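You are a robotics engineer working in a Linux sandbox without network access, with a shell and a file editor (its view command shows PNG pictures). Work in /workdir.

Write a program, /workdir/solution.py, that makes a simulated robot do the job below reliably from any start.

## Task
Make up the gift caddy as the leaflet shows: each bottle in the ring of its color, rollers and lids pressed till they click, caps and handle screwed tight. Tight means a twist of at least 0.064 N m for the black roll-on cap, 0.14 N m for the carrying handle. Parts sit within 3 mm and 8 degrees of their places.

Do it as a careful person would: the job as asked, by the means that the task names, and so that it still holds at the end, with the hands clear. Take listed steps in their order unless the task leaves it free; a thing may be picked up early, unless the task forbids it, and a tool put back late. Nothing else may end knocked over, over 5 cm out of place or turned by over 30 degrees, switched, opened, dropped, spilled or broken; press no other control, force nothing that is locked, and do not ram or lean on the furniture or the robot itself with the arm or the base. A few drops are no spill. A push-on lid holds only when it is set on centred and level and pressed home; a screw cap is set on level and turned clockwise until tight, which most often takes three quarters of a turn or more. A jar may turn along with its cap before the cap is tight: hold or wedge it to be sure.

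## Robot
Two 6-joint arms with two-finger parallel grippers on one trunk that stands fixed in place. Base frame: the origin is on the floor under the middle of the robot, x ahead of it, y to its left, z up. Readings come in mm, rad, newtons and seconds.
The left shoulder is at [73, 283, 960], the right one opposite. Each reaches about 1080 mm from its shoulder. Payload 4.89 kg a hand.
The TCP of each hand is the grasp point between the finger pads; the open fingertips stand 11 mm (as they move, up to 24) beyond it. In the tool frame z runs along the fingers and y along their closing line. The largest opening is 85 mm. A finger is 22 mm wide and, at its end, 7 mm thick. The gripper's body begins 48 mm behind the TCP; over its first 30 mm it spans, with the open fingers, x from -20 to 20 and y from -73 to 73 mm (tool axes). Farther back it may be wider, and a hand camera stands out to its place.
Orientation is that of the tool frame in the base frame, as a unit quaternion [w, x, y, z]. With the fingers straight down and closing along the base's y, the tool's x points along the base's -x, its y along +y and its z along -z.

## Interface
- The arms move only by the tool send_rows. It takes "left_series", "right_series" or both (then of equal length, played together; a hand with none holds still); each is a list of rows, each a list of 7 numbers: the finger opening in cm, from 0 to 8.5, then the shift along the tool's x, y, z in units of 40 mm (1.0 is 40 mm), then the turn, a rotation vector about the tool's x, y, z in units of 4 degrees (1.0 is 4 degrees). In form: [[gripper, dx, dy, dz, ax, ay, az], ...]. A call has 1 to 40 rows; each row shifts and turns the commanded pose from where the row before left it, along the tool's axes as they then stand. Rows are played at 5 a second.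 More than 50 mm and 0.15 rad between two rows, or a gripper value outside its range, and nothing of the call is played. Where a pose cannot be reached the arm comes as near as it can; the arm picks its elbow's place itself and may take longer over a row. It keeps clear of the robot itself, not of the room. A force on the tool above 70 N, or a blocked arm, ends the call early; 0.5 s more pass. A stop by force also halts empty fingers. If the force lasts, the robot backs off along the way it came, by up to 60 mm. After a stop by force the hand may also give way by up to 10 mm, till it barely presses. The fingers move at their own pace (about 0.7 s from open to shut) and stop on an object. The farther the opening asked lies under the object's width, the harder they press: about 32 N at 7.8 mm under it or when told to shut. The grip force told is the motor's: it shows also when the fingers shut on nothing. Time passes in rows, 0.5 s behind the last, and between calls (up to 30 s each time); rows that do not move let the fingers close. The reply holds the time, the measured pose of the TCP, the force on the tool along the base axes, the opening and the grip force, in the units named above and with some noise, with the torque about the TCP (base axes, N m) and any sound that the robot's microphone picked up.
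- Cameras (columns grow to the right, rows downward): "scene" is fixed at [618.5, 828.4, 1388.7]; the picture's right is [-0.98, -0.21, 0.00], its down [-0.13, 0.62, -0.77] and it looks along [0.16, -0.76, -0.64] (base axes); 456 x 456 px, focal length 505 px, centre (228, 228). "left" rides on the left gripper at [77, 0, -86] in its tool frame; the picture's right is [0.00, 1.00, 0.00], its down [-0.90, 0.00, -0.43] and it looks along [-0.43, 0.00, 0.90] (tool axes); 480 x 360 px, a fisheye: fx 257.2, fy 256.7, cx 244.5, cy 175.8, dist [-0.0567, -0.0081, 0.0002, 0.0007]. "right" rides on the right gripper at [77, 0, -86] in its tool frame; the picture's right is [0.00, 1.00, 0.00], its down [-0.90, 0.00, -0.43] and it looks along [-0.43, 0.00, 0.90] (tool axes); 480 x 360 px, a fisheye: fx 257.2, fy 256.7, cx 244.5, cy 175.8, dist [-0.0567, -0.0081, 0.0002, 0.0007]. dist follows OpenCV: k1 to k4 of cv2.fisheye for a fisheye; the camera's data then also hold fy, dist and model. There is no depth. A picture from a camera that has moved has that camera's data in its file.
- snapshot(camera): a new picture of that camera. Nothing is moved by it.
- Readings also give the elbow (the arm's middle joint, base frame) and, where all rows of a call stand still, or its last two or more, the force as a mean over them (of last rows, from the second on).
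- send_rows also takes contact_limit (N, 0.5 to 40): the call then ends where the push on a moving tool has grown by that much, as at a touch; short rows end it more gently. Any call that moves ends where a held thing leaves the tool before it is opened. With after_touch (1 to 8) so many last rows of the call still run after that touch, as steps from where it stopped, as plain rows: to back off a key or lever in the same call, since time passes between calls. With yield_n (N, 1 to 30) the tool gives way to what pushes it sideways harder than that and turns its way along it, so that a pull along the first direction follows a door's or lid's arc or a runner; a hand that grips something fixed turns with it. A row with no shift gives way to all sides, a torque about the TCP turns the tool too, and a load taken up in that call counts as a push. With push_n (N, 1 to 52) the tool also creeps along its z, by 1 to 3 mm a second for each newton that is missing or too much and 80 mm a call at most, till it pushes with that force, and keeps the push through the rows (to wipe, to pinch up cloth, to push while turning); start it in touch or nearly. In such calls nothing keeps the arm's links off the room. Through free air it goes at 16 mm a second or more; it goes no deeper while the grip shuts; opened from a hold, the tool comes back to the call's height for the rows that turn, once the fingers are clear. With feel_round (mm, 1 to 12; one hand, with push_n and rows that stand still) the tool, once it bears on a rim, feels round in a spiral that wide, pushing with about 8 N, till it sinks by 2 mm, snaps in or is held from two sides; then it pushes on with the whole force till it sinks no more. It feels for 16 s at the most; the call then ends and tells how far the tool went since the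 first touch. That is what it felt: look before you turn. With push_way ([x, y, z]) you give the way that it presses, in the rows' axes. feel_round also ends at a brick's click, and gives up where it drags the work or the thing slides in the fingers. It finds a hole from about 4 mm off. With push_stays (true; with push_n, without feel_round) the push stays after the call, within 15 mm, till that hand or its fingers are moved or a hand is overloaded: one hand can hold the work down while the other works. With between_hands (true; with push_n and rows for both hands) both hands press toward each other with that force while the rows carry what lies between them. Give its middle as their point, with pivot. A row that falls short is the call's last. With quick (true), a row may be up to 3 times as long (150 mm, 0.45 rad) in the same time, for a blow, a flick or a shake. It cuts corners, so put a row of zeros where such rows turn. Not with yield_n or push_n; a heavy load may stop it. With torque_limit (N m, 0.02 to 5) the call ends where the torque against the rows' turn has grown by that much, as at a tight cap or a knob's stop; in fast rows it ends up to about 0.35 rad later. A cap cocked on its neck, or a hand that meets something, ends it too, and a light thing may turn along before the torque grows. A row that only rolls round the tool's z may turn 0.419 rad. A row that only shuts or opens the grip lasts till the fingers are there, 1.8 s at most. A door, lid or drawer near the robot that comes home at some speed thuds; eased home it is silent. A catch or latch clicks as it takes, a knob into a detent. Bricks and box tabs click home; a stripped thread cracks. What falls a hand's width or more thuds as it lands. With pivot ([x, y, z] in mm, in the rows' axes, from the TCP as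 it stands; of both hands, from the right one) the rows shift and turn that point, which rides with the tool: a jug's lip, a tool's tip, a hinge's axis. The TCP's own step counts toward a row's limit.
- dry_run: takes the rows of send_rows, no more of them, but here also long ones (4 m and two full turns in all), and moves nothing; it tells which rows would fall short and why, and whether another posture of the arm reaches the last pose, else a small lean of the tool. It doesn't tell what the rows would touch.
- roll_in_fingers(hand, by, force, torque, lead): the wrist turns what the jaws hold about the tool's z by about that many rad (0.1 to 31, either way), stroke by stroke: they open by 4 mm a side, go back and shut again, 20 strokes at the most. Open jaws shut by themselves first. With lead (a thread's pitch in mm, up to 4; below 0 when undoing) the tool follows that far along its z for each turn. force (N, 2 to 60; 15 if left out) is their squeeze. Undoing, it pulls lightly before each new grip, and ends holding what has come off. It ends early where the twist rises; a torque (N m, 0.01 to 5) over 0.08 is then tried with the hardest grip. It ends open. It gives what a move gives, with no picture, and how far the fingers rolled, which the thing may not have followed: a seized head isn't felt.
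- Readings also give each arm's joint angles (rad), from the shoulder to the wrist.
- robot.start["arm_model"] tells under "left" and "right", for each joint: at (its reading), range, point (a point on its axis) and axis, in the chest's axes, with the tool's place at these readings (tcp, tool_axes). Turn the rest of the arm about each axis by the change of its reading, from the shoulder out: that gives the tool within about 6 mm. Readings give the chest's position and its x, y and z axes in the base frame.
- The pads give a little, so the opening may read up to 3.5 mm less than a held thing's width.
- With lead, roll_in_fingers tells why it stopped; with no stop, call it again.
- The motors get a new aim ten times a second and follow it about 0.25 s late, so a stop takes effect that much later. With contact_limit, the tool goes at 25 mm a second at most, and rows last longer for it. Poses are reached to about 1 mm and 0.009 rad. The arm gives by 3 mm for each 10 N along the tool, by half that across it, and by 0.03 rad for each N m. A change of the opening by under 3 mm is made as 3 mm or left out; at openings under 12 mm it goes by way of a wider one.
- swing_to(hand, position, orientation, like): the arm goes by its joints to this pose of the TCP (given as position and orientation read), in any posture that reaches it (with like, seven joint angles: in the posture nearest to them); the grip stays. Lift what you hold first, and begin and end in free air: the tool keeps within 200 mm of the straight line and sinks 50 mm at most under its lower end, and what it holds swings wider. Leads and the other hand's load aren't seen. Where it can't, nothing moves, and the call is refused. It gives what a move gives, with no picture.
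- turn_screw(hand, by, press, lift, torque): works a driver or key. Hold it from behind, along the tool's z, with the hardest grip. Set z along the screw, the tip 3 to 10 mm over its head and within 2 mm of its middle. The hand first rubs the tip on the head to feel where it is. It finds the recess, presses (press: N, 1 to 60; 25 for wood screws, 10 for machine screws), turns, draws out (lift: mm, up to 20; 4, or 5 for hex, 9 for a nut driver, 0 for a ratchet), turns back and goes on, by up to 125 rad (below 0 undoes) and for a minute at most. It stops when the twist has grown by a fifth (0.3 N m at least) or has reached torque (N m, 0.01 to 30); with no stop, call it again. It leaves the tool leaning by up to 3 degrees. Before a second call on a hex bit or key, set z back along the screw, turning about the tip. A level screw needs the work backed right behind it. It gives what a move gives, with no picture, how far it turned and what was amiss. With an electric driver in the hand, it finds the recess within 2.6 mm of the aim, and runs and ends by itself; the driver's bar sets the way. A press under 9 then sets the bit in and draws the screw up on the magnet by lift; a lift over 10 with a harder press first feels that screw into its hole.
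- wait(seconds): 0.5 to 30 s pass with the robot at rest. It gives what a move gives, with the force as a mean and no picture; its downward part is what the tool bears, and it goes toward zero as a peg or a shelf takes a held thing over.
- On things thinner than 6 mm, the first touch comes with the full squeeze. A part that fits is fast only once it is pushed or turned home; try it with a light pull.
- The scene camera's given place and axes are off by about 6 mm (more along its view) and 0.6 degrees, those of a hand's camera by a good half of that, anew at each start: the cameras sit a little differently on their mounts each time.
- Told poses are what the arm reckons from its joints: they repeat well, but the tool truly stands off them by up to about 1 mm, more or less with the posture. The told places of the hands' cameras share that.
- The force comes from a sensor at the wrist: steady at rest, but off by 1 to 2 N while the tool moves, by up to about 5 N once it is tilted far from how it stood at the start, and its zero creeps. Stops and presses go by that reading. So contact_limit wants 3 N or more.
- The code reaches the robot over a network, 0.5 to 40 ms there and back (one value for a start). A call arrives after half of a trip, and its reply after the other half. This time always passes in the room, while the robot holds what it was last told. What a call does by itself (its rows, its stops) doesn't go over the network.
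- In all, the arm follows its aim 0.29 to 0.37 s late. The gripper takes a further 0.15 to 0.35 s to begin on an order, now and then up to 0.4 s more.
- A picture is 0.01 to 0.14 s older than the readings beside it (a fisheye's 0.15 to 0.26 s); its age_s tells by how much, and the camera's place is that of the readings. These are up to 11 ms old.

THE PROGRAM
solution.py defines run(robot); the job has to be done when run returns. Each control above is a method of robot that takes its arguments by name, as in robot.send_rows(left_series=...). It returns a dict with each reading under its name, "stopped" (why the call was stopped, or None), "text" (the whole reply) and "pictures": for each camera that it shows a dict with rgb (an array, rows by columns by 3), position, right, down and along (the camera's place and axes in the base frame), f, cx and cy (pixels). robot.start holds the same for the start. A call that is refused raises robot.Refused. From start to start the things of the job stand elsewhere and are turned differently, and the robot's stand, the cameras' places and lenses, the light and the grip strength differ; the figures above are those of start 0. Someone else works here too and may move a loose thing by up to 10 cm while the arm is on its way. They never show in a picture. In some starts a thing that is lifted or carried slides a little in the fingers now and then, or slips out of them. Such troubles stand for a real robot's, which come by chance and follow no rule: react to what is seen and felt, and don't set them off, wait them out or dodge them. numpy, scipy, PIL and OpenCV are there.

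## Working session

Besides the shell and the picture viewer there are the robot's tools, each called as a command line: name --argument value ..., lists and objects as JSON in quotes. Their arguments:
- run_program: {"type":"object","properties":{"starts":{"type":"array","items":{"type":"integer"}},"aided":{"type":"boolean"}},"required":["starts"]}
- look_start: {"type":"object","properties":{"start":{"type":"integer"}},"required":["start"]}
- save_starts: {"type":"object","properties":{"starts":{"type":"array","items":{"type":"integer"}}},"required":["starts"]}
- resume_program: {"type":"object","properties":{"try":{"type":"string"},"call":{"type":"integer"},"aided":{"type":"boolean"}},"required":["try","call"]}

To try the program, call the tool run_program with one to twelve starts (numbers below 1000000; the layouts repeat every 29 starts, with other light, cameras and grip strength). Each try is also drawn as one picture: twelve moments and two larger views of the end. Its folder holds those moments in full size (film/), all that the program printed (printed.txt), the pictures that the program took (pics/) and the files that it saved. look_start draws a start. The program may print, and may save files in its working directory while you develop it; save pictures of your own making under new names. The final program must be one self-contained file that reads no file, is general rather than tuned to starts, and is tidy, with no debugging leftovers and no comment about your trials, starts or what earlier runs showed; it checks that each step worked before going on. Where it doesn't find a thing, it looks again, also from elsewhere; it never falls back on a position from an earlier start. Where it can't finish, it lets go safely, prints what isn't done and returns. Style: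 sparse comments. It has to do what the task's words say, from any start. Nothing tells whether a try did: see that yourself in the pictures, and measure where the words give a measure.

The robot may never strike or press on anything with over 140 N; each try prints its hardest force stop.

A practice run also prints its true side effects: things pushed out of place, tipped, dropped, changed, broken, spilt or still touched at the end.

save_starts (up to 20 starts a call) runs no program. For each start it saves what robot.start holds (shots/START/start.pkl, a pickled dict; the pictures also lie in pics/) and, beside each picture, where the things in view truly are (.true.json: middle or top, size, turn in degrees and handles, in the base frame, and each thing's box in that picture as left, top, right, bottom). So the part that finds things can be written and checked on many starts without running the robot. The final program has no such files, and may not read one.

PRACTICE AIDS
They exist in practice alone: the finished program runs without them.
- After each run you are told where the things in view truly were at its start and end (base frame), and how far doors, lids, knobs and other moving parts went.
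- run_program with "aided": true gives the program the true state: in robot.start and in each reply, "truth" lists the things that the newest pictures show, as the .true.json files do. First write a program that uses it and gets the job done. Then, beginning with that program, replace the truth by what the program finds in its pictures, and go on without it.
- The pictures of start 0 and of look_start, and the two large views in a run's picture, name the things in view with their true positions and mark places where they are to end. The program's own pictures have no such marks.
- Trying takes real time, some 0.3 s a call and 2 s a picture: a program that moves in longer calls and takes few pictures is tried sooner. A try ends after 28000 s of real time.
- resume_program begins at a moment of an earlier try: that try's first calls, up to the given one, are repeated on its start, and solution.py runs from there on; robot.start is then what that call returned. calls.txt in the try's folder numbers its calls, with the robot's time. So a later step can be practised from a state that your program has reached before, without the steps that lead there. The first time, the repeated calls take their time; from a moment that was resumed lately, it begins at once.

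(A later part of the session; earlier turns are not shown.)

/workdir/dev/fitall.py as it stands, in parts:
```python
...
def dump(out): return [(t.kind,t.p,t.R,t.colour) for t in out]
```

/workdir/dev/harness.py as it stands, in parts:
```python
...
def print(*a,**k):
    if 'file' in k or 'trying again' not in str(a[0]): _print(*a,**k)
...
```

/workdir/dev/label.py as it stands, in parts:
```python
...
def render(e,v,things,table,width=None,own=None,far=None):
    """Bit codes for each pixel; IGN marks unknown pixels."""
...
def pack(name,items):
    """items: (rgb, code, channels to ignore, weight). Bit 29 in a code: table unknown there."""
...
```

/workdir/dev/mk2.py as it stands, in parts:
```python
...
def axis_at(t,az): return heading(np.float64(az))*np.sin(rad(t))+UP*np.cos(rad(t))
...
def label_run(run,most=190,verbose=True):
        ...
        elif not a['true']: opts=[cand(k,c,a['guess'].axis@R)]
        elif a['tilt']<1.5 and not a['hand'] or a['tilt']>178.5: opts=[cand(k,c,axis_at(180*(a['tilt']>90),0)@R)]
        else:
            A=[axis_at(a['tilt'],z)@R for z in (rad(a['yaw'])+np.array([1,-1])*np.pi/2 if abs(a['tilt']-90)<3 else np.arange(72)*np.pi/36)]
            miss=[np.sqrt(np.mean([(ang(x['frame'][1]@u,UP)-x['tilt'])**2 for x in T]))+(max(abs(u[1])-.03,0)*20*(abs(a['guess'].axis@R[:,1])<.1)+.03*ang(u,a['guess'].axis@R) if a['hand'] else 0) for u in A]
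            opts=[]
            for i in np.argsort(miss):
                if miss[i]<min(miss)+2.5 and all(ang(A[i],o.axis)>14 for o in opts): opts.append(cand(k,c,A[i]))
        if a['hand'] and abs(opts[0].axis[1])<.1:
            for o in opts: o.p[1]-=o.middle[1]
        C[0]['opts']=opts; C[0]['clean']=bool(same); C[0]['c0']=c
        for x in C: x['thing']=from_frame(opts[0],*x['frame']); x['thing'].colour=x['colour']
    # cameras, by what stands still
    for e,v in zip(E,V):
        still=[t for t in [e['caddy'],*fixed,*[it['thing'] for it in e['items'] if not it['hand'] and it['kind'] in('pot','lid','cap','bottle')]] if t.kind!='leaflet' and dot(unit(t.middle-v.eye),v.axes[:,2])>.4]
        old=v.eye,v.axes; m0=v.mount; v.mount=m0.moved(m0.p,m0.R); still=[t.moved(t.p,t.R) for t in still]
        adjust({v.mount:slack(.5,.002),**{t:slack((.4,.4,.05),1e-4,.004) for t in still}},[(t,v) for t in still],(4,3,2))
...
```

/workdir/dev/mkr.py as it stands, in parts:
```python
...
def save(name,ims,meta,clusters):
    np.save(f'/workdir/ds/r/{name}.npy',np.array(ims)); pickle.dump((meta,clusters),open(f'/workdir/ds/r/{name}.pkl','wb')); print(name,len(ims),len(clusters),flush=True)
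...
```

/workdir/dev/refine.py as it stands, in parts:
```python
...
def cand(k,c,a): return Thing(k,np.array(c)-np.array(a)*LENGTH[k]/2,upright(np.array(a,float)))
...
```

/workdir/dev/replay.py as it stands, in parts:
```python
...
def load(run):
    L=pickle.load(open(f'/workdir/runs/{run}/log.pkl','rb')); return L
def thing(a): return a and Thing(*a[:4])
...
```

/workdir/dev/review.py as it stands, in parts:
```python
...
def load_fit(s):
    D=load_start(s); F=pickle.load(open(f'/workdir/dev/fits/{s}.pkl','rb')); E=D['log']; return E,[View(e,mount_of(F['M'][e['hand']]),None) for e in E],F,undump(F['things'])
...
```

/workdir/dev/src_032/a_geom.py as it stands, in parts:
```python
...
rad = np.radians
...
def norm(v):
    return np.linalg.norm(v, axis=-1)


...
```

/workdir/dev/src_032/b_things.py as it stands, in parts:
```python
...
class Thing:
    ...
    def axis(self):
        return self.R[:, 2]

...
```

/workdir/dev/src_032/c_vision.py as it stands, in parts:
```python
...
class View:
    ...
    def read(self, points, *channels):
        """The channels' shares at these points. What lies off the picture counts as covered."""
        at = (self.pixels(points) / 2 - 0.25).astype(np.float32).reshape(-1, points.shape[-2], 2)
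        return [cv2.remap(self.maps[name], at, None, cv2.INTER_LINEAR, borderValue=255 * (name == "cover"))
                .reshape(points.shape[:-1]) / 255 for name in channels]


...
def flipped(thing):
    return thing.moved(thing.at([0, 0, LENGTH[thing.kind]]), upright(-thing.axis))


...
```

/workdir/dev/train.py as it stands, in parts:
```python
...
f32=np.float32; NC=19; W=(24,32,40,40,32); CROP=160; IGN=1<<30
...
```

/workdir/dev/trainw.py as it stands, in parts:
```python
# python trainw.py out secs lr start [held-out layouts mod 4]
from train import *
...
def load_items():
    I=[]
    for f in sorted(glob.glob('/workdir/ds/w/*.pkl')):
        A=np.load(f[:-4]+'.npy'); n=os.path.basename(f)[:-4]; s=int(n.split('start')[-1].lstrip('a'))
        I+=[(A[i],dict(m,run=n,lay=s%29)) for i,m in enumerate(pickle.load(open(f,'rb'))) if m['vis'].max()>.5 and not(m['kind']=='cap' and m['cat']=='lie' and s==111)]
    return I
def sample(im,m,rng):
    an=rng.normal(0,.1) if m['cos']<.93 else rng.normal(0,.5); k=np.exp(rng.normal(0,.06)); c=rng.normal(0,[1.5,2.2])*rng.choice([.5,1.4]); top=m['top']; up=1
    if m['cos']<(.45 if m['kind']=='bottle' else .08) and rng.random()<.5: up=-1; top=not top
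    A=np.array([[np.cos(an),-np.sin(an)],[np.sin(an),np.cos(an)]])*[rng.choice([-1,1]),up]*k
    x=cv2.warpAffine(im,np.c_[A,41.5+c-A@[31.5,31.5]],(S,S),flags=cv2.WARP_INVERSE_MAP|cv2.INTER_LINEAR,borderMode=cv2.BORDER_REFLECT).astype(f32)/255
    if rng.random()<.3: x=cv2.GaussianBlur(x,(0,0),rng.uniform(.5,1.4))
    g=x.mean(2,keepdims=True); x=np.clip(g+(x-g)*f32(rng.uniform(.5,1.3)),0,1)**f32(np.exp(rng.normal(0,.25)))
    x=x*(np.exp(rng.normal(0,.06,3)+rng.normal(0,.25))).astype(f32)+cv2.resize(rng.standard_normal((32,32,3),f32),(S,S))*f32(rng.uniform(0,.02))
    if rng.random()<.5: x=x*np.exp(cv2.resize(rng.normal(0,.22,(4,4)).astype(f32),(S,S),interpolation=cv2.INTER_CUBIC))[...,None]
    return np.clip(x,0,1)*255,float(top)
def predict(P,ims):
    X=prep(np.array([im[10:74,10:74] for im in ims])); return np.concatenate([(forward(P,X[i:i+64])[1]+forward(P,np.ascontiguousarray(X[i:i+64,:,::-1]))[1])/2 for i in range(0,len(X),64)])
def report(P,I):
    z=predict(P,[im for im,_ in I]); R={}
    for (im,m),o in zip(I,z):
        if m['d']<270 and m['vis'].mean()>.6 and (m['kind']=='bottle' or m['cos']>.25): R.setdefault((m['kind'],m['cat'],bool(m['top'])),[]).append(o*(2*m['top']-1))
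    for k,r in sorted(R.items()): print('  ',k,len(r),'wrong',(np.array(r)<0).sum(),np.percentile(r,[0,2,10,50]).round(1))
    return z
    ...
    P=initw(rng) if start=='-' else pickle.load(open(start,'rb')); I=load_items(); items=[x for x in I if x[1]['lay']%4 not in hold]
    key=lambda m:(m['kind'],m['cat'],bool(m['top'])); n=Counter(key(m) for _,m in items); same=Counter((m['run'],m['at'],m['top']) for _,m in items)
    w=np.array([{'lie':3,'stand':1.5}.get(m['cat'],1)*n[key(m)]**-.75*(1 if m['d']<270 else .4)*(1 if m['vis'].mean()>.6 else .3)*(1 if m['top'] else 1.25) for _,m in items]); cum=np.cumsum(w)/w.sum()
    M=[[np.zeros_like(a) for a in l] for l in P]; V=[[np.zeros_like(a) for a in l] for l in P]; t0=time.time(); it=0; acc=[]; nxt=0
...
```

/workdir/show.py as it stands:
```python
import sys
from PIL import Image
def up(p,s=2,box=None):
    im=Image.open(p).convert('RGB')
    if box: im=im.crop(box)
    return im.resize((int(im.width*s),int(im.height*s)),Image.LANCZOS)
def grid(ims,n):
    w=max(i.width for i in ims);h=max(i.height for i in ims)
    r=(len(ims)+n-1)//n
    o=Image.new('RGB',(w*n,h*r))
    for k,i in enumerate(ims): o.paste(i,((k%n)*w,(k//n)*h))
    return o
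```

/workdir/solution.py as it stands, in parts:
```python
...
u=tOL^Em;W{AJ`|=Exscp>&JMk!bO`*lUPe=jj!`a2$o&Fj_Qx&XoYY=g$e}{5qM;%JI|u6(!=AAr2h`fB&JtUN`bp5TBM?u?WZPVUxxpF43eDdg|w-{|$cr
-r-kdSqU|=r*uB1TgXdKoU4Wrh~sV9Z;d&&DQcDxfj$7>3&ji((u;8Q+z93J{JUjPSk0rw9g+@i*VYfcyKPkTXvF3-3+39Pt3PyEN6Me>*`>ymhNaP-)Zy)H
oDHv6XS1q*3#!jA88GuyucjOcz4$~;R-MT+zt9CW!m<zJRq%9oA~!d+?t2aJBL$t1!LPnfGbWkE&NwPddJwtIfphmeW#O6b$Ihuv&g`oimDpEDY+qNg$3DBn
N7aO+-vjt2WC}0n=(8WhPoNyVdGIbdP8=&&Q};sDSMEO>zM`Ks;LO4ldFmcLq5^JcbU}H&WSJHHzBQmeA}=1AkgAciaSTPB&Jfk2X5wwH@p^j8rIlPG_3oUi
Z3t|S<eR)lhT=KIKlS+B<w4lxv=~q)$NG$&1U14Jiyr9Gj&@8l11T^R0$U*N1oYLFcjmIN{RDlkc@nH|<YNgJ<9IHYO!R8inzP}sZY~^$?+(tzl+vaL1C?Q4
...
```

```bash
cd /workdir/dev; export OPENBLAS_NUM_THREADS=1; python - <<'E'
s=open('mk2.py').read()
s=s.replace("""        if a['hand'] and abs(opts[0].axis[1])<.1:""","""        laid=[thing(x['part']) for x in L if x['event']=='laid' and x['part'][0]==k and x['t']<=a['e']['t']+1 and (k=='cap' or x['part'][3]==a['colour'])]
        if laid and not a['hand'] and abs(a['tilt']-90)<3 and a['true']:
            t=min(laid,key=lambda t:norm(t.middle-c)); u=axis_at(a['tilt'],rad(a['yaw'])+np.pi/2); u=u*[np.sign(u@t.axis)]*1
            if norm(t.middle-c)<25 and abs(u@t.axis)>.8: opts=[cand(k,c,u)]; same=[]; C[0]['laid']=True
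        if a['hand'] and abs(opts[0].axis[1])<.1:""")
open('mk2.py','w').write(s)
E
(NET=net6.pkl python mk2.py b 033_start20{0,1,2,3,4,5} > mk33a.log 2>&1 &) ; NET=net6.pkl python mk2.py b 033_start20{6,7,8,9} 033_start21{0,1} > mk33b.log 2>&1; sleep 45; cat mk33?.log | grep pictures | cut -c1-150
```

```text
033_start200 121 pictures; shift rms [0.25 0.32 0.3 ] off 0 held 
033_start201 107 pictures; shift rms [0.24 0.24 0.32] off 0 held 
033_start202 121 pictures; shift rms [0.21 0.19 0.26] off 0 held 
033_start203 121 pictures; shift rms [0.33 0.33 0.42] off 0 held 
033_start204 121 pictures; shift rms [0.24 0.26 0.35] off 0 held 
033_start205 121 pictures; shift rms [0.25 0.2  0.3 ] off 0 held 
033_start206 89 pictures; shift rms [0.24 0.31 0.29] off 0 held 
033_start207 121 pictures; shift rms [0.17 0.22 0.25] off 0 held 
033_start208 121 pictures; shift rms [0.28 0.38 0.31] off 0 held 
033_start209 120 pictures; shift rms [0.28 0.23 0.24] off 0 held 
033_start210 120 pictures; shift rms [0.22 0.21 0.3 ] off 0 held 
033_start211 121 pictures; shift rms [0.23 0.19 0.35] off 0 held 
```

```bash
cd /workdir/dev; export OPENBLAS_NUM_THREADS=1; (NET=net6.pkl python mkw.py 033_start20{0,1,2,3,4,5} 031_start122 > /dev/null 2>&1 &); NET=net6.pkl python mkw.py 033_start20{6,7,8,9} 033_start21{0,1} 031_start12{3,4} | tr '\n' ' '; sleep 5; cat > shw2.py <<'E'
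import sys,glob,pickle,numpy as np,cv2
from PIL import Image
from collections import Counter
from show import grid
kind,pat=sys.argv[1],sys.argv[2:]
C={}
for f in sorted(f for p in pat for f in glob.glob('/workdir/ds/w/'+p+'*.pkl')):
    A=np.load(f[:-4]+'.npy',mmap_mode='r'); run=f.split('/')[-1][:-4].split('start')[-1]
    for i,m in enumerate(pickle.load(open(f,'rb'))):
        if m['kind']==kind and m['cat']=='lie' and m['vis'].mean()>.5:
            key=next((k for k in C if k[0]==run and np.abs(np.subtract(k[1],m['at'])).max()<=1),(run,m['at'])); C.setdefault(key,[]).append((A[i],m))
ims=[]
for n,(k,L) in enumerate(C.items()):
    if kind=='bottle':
        im,m=min(L,key=lambda x:x[1]['d']*(1+2*x[1]['cos']**2)*(2-x[1]['vis'].min())); im=np.array(im[10:-10,26:-26]); im=im if m['top'] else im[::-1,::-1]
        im=cv2.resize(np.ascontiguousarray(im),(56,112),interpolation=cv2.INTER_CUBIC); im=np.vstack([np.zeros((12,56,3),np.uint8),im])
    else:
        pair=[]
        for top in(True,False):
            c=[(m['d']*(1+2*abs(m['cos']-.65))*(2-m['vis'].min()),i) for i,(im,m) in enumerate(L) if m['top']==top]
            pair.append(np.array(L[min(c)[1]][0][10:-10,14:-14]) if c else np.zeros((64,56,3),np.uint8))
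        im=np.vstack([np.zeros((12,56,3),np.uint8)]+pair); im=np.ascontiguousarray((255*(im/255.)**.5).astype(np.uint8))
    cv2.putText(im,f'{n}:{k[0]}',(0,9),0,.33,(255,255,0),1); ims.append(Image.fromarray(im))
grid(ims,22).save('/workdir/v/a.png'); print(len(ims)); pickle.dump([(k,len(L)) for k,L in C.items()],open('/tmp/clusters.pkl','wb'))
E
python shw2.py bottle 032 033 031_start12[234]
```

```text
033_start206 202 033_start207 336 033_start208 332 033_start209 303 033_start210 281 033_start211 244 031_start123 169 031_start124 141 91
```

View /workdir/v/a.png

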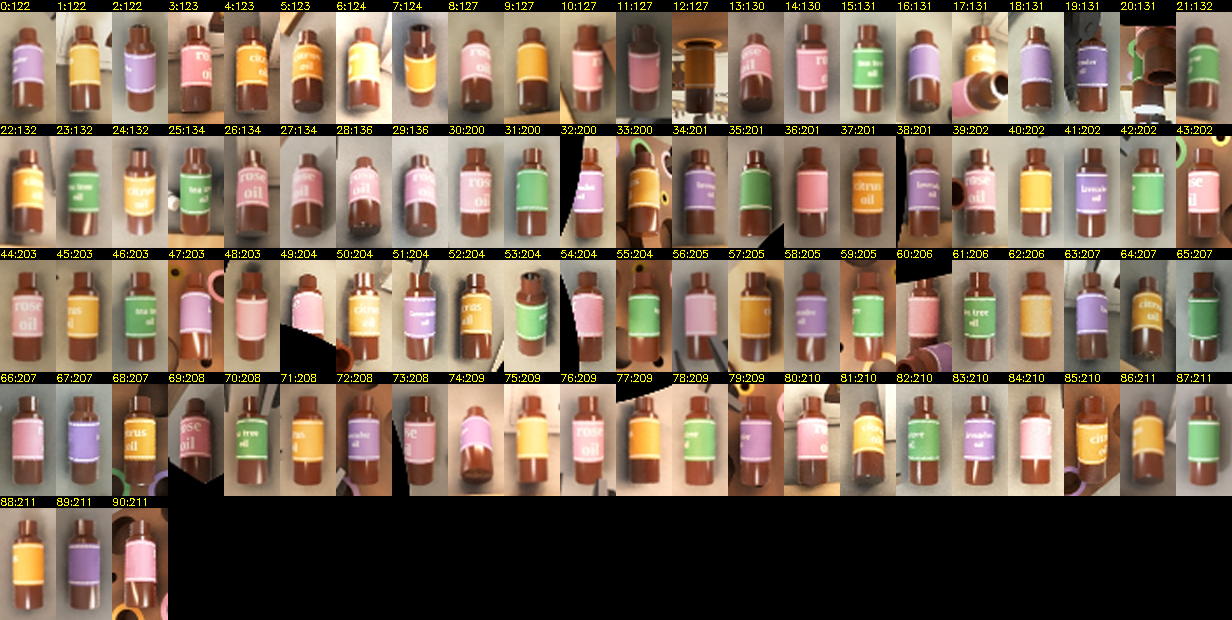

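```bash
cd /workdir/dev; export OPENBLAS_NUM_THREADS=1; python shw2.py cap 032 033 031_start12[234]
```

```text
34
```

View /workdir/v/a.png

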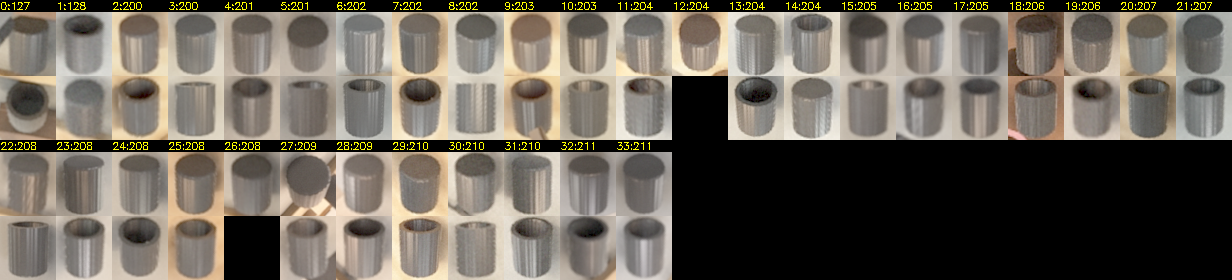

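```bash
cd /workdir/dev; export OPENBLAS_NUM_THREADS=1; python - <<'E'
import pickle,numpy as np
C=pickle.load(open('/tmp/clusters.pkl','rb'))
for n in (1,12,13,14): print(n,C[n][0][0],np.array(C[n][0][1])*4,C[n][1])
E
grep -E "pick left cap|put down" ../runs/033_start204/log.txt | tail -7; grep -E "pick .* cap" ../runs/032_start128/log.txt; python shw2.py cap a 02 030 031_start11 031_start120 031_start121; python - <<'E'
import pickle,numpy as np
C=pickle.load(open('/tmp/clusters.pkl','rb'))
for n,c in enumerate(C): print(n,c[0][0],np.array(c[0][1])*4,c[1],end=' | ')
E
```

```text
1 128 [816. 424. 752.] 16
12 204 [808. 168. 764.] 1
13 204 [688. 400. 752.] 32
14 204 [832. 400. 752.] 36
 233.2 put down [849.0, -11.0, 777.0] [-0.99, -0.15, 0.0]
 244.9 pick left cap [831.4, 137.7, 765.5] [-0.0, -0.0, 1.0] lean 60 open 43.6
 273.7 put down [810.0, 170.0, 763.0] [-0.77, 0.64, 0.0]
 283.1 pick left cap [719.7, 383.7, 755.5] [0.0, 0.0, 1.0] lean 45 open 43.6
 311.1 put down [690.0, 400.0, 753.0] [0.98, -0.21, 0.0]
 321.7 pick left cap [791.3, 369.8, 752.7] [0.13, -0.99, -0.0] lean 0 open 43.6
 348.7 put down [830.0, 400.0, 753.0] [0.49, 0.87, 0.0]
 543.0 pick left cap [831.3, 289.9, 765.5] [0.0, 0.0, 1.0] lean 0 open 43.6
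 712.7 pick left cap [807.4, 190.6, 765.5] [0.0, 0.0, 1.0] lean 0 open 43.6
 864.6 pick left cap [761.4, 261.9, 765.5] [-0.0, 0.0, 1.0] lean 0 open 43.6
1016.2 pick left cap [817.0, 424.7, 752.7] [0.07, 1.0, 0.0] lean 45 open 43.6
18
0 92 [796. 372. 752.] 34 | 1 92 [840.  72. 752.] 3 | 2 109 [848. 376. 752.] 33 | 3 111 [ 648. -112.  752.] 1 | 4 111 [ 648. -112.  792.] 1 | 5 115 [704. 472. 752.] 20 | 6 117 [792. 372. 752.] 26 | 7 121 [796. 376. 752.] 15 | 8 121 [840.  72. 752.] 15 | 9 a59 [792. 372. 752.] 9 | 10 a60 [840. 128. 752.] 11 | 11 a63 [840.  72. 752.] 13 | 12 a63 [796. 372. 752.] 7 | 13 a69 [764. 172. 752.] 9 | 14 a70 [816. 424. 752.] 8 | 15 a79 [864.  84. 752.] 16 | 16 a80 [848. 376. 752.] 4 | 17 a81 [776. 188. 752.] 10 | 
```

View /workdir/v/a.png

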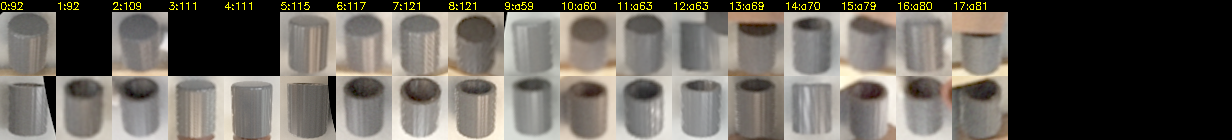

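```bash
cd /workdir/dev; export OPENBLAS_NUM_THREADS=1; tail -12 mk1.py; grep -n "def load_fit" -A10 review.py; grep -n "def dump\|def undump" -A2 *.py | head; python - <<'E'
import pickle,numpy as np
for s in (59,70):
    F=pickle.load(open(f'/workdir/dev/fits/{s}.pkl','rb'))
    for a in F['things']:
        if a[0]=='cap' and a[2][2,2]<.9: print(s,a[1].round(),a[2][:,2].round(2),len(a))
E
ls ../ds/b | grep -E "start(99|70|41|12)\b|start99|start70"
```

```text
from review import *
for s in range(58+int(sys.argv[1]),86,2):
    E,V,F,T=load_fit(s); pack(f'/workdir/ds/a/{s}',[(e['rgb'],render(e,v,T,F['table']),(),1) for e,v in zip(E,V)])
28:def load_fit(s):
29-    D=load_start(s); F=pickle.load(open(f'/workdir/dev/fits/{s}.pkl','rb')); E=D['log']; return E,[View(e,mount_of(F['M'][e['hand']]),None) for e in E],F,undump(F['things'])
30-if __name__=='__main__':
31-    cond=eval('lambda t,src,s,i:'+sys.argv[1]); size=int(sys.argv[2]); n=int(sys.argv[3]); cols=int(sys.argv[4]); ims=[]
32-    for s in range(58,86):
33-        E,V,F,T=load_fit(s)
34-        for i,(t,src) in enumerate(zip(T,F['src'])):
35-            if t.kind in PARTS and cond(t,src,s,i):
36-                ims.append(Image.fromarray(np.hstack([crop(e,v,t,size,label=f'{s}.{i}'*(k==0)) for k,(e,v) in enumerate(seen_best(t,E,V,T,n))])))
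37-    print(len(ims)); grid(ims,cols).save('/workdir/v/a.png')
cap4.py:2:def undump(L): return [Thing(*a) for a in L]
cap4.py-3-def reload(s,net):
cap4.py-4-    D,E,M,V=prep(s,net); F=pickle.load(open(f'fits/{s}.pkl','rb'))
--
fitall.py:33:def dump(out): return [(t.kind,t.p,t.R,t.colour) for t in out]
--
harness.py:7:def dumpthing(t):
harness.py-8-    if t is None: return None
harness.py-9-    if not hasattr(t,'uid'): t.uid=next(_uid)
--
59 [793. 356. 753.] [-0.07  1.   -0.02] 4
70 [818. 441. 753.] [-0.07 -1.    0.01] 4
```

```bash
cd /workdir/dev; export OPENBLAS_NUM_THREADS=1 NET=net6.pkl; python - <<'E'
from review import *
f='/workdir/dev/fits/70.pkl'; F=pickle.load(open(f,'rb'))
for i,a in enumerate(F['things']):
    if a[0]=='cap' and a[2][2,2]<.9: t=flipped(Thing(*a)); F['things'][i]=(t.kind,t.p,t.R,t.colour)
pickle.dump(F,open(f,'wb'))
E,V,F,T=load_fit(70); pack('/workdir/ds/a/70',[(e['rgb'],render(e,v,T,F['table']),(),1) for e,v in zip(E,V)])
s=open('mk2.py').read()
s=s.replace("u=u*[np.sign(u@t.axis)]*1","u=u*np.sign(u@t.axis)*(-1 if run=='033_start204' and k=='cap' and norm(c[:2]-[830,400])<15 else 1)")
open('mk2.py','w').write(s)
s=open('mkw.py').read().replace("for s in range(58,86):","for s in eval(os.environ.get('A','range(58,86)')):"); open('mkw.py','w').write(s)
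E
(python mk2.py b 033_start204 && python mkw.py 033_start204; A=[70] python mkw.py a) 2>&1 | cut -c1-80 & (python mk2.py b 032_start128 && python mkw.py 032_start128) 2>&1 | cut -c1-80; wait; python shw2.py cap a70 032_start128 033_start204
```

```text
/workdir/dev/mk2.py:100: RuntimeWarning: overflow encountered in cast
  v.depth=C.z.astype(np.float16); C.c[:]=0
033_start204 121 pictures; shift rms [0.24 0.26 0.35] off 0 held 
39s
033_start204 310
a70 22
/workdir/dev/mk2.py:100: RuntimeWarning: overflow encountered in cast
  v.depth=C.z.astype(np.float16); C.c[:]=0
032_start128 190 pictures; shift rms [0.23 0.26 0.36] off 0 held b0.46 b0.40 b0.
69s
032_start128 151
6
```

View /workdir/v/a.png

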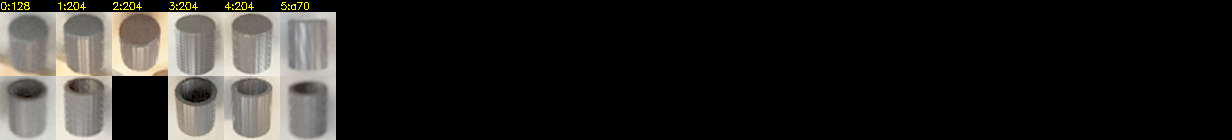

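```bash
cd /workdir/dev; export OPENBLAS_NUM_THREADS=1; python - <<'E'
s=open('trainw.py').read()
s=s.replace("lay=s%29)","lay=s if s>=200 else s%29)").replace("{'lie':3,'stand':1.5}.get(m['cat'],1)","{'lie':4,'stand':1.5}.get(m['cat'],.3)")
s=s.replace("(m['kind']=='bottle' or m['cos']>.25): R","(m['kind']=='bottle' or m['cos']>.25) and m['cat'] in('lie','stand'): R")
open('trainw.py','w').write(s)
E
python trainw.py w1a.pkl 500 0.01 - 1 3 > w1a.log 2>&1 & python trainw.py w1b.pkl 500 0.01 - 0 2 > w1b.log 2>&1; wait; cat w1a.log w1b.log
```

```text
1 0.00 [0.542 0.5  ]
2488 0.25 [0.106 0.153]
5104 0.50 [0.05  0.079]
7640 0.75 [0.032 0.053]
10259 [0.018 0.032]
   ('bottle', 'lie', False) 594 wrong 150 [-6.5 -6.1 -5.2  5.3]
   ('bottle', 'lie', True) 312 wrong 3 [-2.7  1.7  4.6  5.6]
   ('bottle', 'stand', True) 651 wrong 2 [-3.   3.4  5.   5.7]
   ('cap', 'lie', False) 109 wrong 2 [-3.6  0.9  4.1  5.7]
   ('cap', 'lie', True) 139 wrong 4 [-5.3 -2.8  3.8  5.9]
   ('cap', 'stand', False) 6 wrong 0 [5.4 5.5 5.6 6.1]
   ('cap', 'stand', True) 962 wrong 2 [-2.5  3.2  5.   5.7]
1 0.00 [0.396 0.495]
2534 0.25 [0.134 0.19 ]
5101 0.50 [0.067 0.102]
7665 0.75 [0.047 0.073]
10253 [0.028 0.047]
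   ('bottle', 'lie', False) 349 wrong 0 [0.2 4.1 5.4 6. ]
   ('bottle', 'lie', True) 326 wrong 4 [-1.2  2.   4.8  5.8]
   ('bottle', 'stand', True) 663 wrong 15 [-5.2 -0.2  4.1  5.5]
   ('cap', 'lie', False) 107 wrong 8 [-5.1 -3.6  2.5  5.7]
   ('cap', 'lie', True) 144 wrong 1 [-0.8  4.2  5.1  5.8]
   ('cap', 'stand', False) 7 wrong 0 [5.  5.  5.1 5.8]
   ('cap', 'stand', True) 1104 wrong 1 [-0.3  3.3  5.2  5.9]
```

```bash
cd /workdir/dev; export OPENBLAS_NUM_THREADS=1; cat > shww.py <<'E'
import sys
from trainw import *
from PIL import Image
from show import grid
I=[x for x in load_items() if x[1]['d']<270 and x[1]['vis'].mean()>.6 and (x[1]['kind']=='bottle' or x[1]['cos']>.25) and x[1]['cat'] in('lie','stand')]; ims=[]; C=Counter()
for spec in sys.argv[1:]:
  f,_,h=spec.partition(':'); P=pickle.load(open(f,'rb')); J=[x for x in I if not h or str(x[1]['lay']%4) in h]
  for (im,m),o in zip(J,predict(P,[im for im,_ in J])):
    if o*(2*m['top']-1)<0:
        k=m['run'].split('start')[-1],m['kind'],m['cat'],*map(int,m['at']); C[k]+=1
        if C[k]>3: continue
        a=np.ascontiguousarray(cv2.resize(im,(112,112),interpolation=cv2.INTER_CUBIC)); cv2.putText(a,f"{k[0]} {m['cat']} {'T' if m['top'] else 'B'} {o:.0f}",(1,10),0,.38,(255,255,0),1); ims.append(Image.fromarray(a))
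print([(k,n) for k,n in C.items() if n>2]); grid(ims[:66],11).save('/workdir/v/a.png')
E
python shww.py w1a.pkl:13 w1b.pkl:02
```

```text
[(('102', 'bottle', 'lie', 219, -35, 196), 26), (('127', 'bottle', 'lie', 219, -12, 196), 59), (('127', 'cap', 'lie', 191, 43, 188), 4), (('131', 'bottle', 'lie', 222, -8, 196), 56), (('211', 'bottle', 'lie', 210, -10, 195), 8), (('206', 'cap', 'lie', 204, 21, 194), 7)]
```

View /workdir/v/a.png

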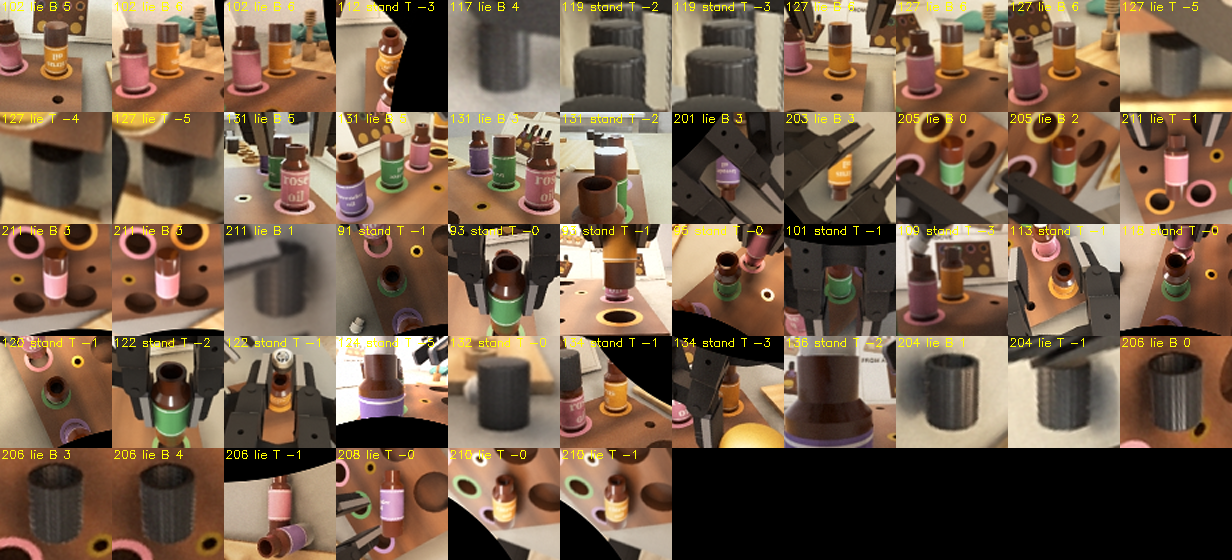

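```bash
cd /workdir/dev; export OPENBLAS_NUM_THREADS=1; python - <<'E'
s=open('trainw.py').read()
s=s.replace("def sample(im,m,rng):\n","""PROF={'bottle':[[(0,13),(57,13),(62,8)],[(62,8),(74,8)]],'cap':[[(0,12.7),(31,12.7)]]}; BG=[]
def mask_of(m,grow):
    L=PROF[m['kind']][-1][-1][0]; c=m['cos']; s=np.sqrt(1-c*c); ax=np.array([0,-s,-c])*(1 if m['top'] else -1); u=np.array([1.,0,0]); v=np.cross(ax,u); ph=np.arange(24)*np.pi/12; M=np.zeros((168,168),np.uint8)
    for sec in PROF[m['kind']]:
        P=np.vstack([(h-L/2)*ax+(r+grow)*(np.cos(ph)[:,None]*u+np.sin(ph)[:,None]*v) for h,r in sec]); q=(P[:,:2]*m['d']/(m['d']+P[:,2:])*48/L+42)*2-.5
        cv2.fillConvexPoly(M,cv2.convexHull(np.rint(q*8).astype(np.int32)),255,shift=3)
    return cv2.GaussianBlur(cv2.resize(M,(84,84),interpolation=cv2.INTER_AREA),(0,0),.6)[...,None].astype(f32)/255
def seated(m): return m['cat']=='stand' and (m['at'][2]>198 or abs(m['at'][1])<33 and m['kind']=='bottle')
def sample(im,m,rng):
    if m['vis'].min()>.8 and rng.random()<.4:
        b=BG[rng.integers(len(BG))]; b=b[:,:26] if rng.random()<.5 else b[:,-26:]; an=rng.uniform(0,6.3); k=rng.uniform(.3,.8)
        b=cv2.warpAffine(np.ascontiguousarray(b),np.array([[np.cos(an)*k,-np.sin(an)*k,13],[np.sin(an)*k,np.cos(an)*k,42]]),(84,84),flags=cv2.WARP_INVERSE_MAP|cv2.INTER_LINEAR,borderMode=cv2.BORDER_REFLECT)
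        a=mask_of(m,rng.uniform(-.3,.6)); im=(im*a+b*(1-a)*f32(rng.uniform(.6,1.))).astype(np.uint8)
""")
s=s.replace("    key=lambda m:","    BG+=[im for im,m in items if m['kind']=='bottle']\n    key=lambda m:")
s=s.replace("*(1 if m['top'] else 1.25)","*(1 if m['top'] else 1.25)*(.12 if seated(m) else 1)*(.15 if m['kind']=='bottle' and m['cat']=='lie' and m['at'][2]==196 else 1)*(.1 if m['kind']=='cap' and (m['cos']<.15 or m['vis'][2*m['top']]<.4) else 1)")
s=s.replace("and m['cat'] in('lie','stand'): R","and m['cat'] in('lie','stand') and not seated(m) and not(m['cat']=='lie' and m['at'][2]==196): R")
open('trainw.py','w').write(s)
s=open('shww.py').read().replace("in('lie','stand')]","in('lie','stand') and not seated(x[1]) and not(x[1]['cat']=='lie' and x[1]['at'][2]==196)]"); open('shww.py','w').write(s)
E
python - <<'E'
from trainw import *
from PIL import Image
from show import grid
I=load_items(); BG+=[im for im,m in I if m['kind']=='bottle']; rng=np.random.default_rng(0); J=[x for x in I if x[1]['cat']=='lie' and x[1]['vis'].min()>.8]
grid([Image.fromarray(sample(*J[rng.integers(len(J))],rng)[0].astype(np.uint8)) for _ in range(54)],18).save('/workdir/v/a.png')
E
python trainw.py w2a.pkl 520 0.008 w1a.pkl 1 3 > w1a.log 2>&1 & python trainw.py w2b.pkl 520 0.008 w1b.pkl 0 2 > w1b.log 2>&1; wait; cat w1a.log w1b.log
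```

```text
1 0.00 [0.042 0.043]
2418 0.25 [0.045 0.07 ]
4841 0.50 [0.037 0.059]
7278 0.75 [0.026 0.043]
9724 [0.017 0.03 ]
   ('bottle', 'lie', False) 409 wrong 1 [-2.5  2.   5.2  5.6]
   ('bottle', 'lie', True) 312 wrong 0 [2.3 3.6 5.2 5.6]
   ('bottle', 'stand', True) 260 wrong 0 [1.8 3.8 5.1 5.6]
   ('cap', 'lie', False) 109 wrong 2 [-2.1  1.   4.9  5.8]
   ('cap', 'lie', True) 139 wrong 4 [-2.5 -0.6  4.5  5.6]
   ('cap', 'stand', True) 429 wrong 0 [1.4 4.  5.3 5.7]
1 0.00 [0.062 0.074]
2428 0.25 [0.052 0.081]
4854 0.50 [0.043 0.067]
7267 0.75 [0.031 0.051]
9740 [0.021 0.035]
   ('bottle', 'lie', False) 349 wrong 1 [-1.8  3.6  5.4  5.6]
   ('bottle', 'lie', True) 326 wrong 1 [-1.7  3.   5.   5.3]
   ('bottle', 'stand', True) 164 wrong 0 [3.  3.5 5.1 5.5]
   ('cap', 'lie', False) 107 wrong 1 [-5.   3.3  5.1  5.7]
   ('cap', 'lie', True) 144 wrong 0 [0.7 4.8 5.5 5.8]
   ('cap', 'stand', True) 427 wrong 0 [0.3 4.1 5.4 5.8]
```

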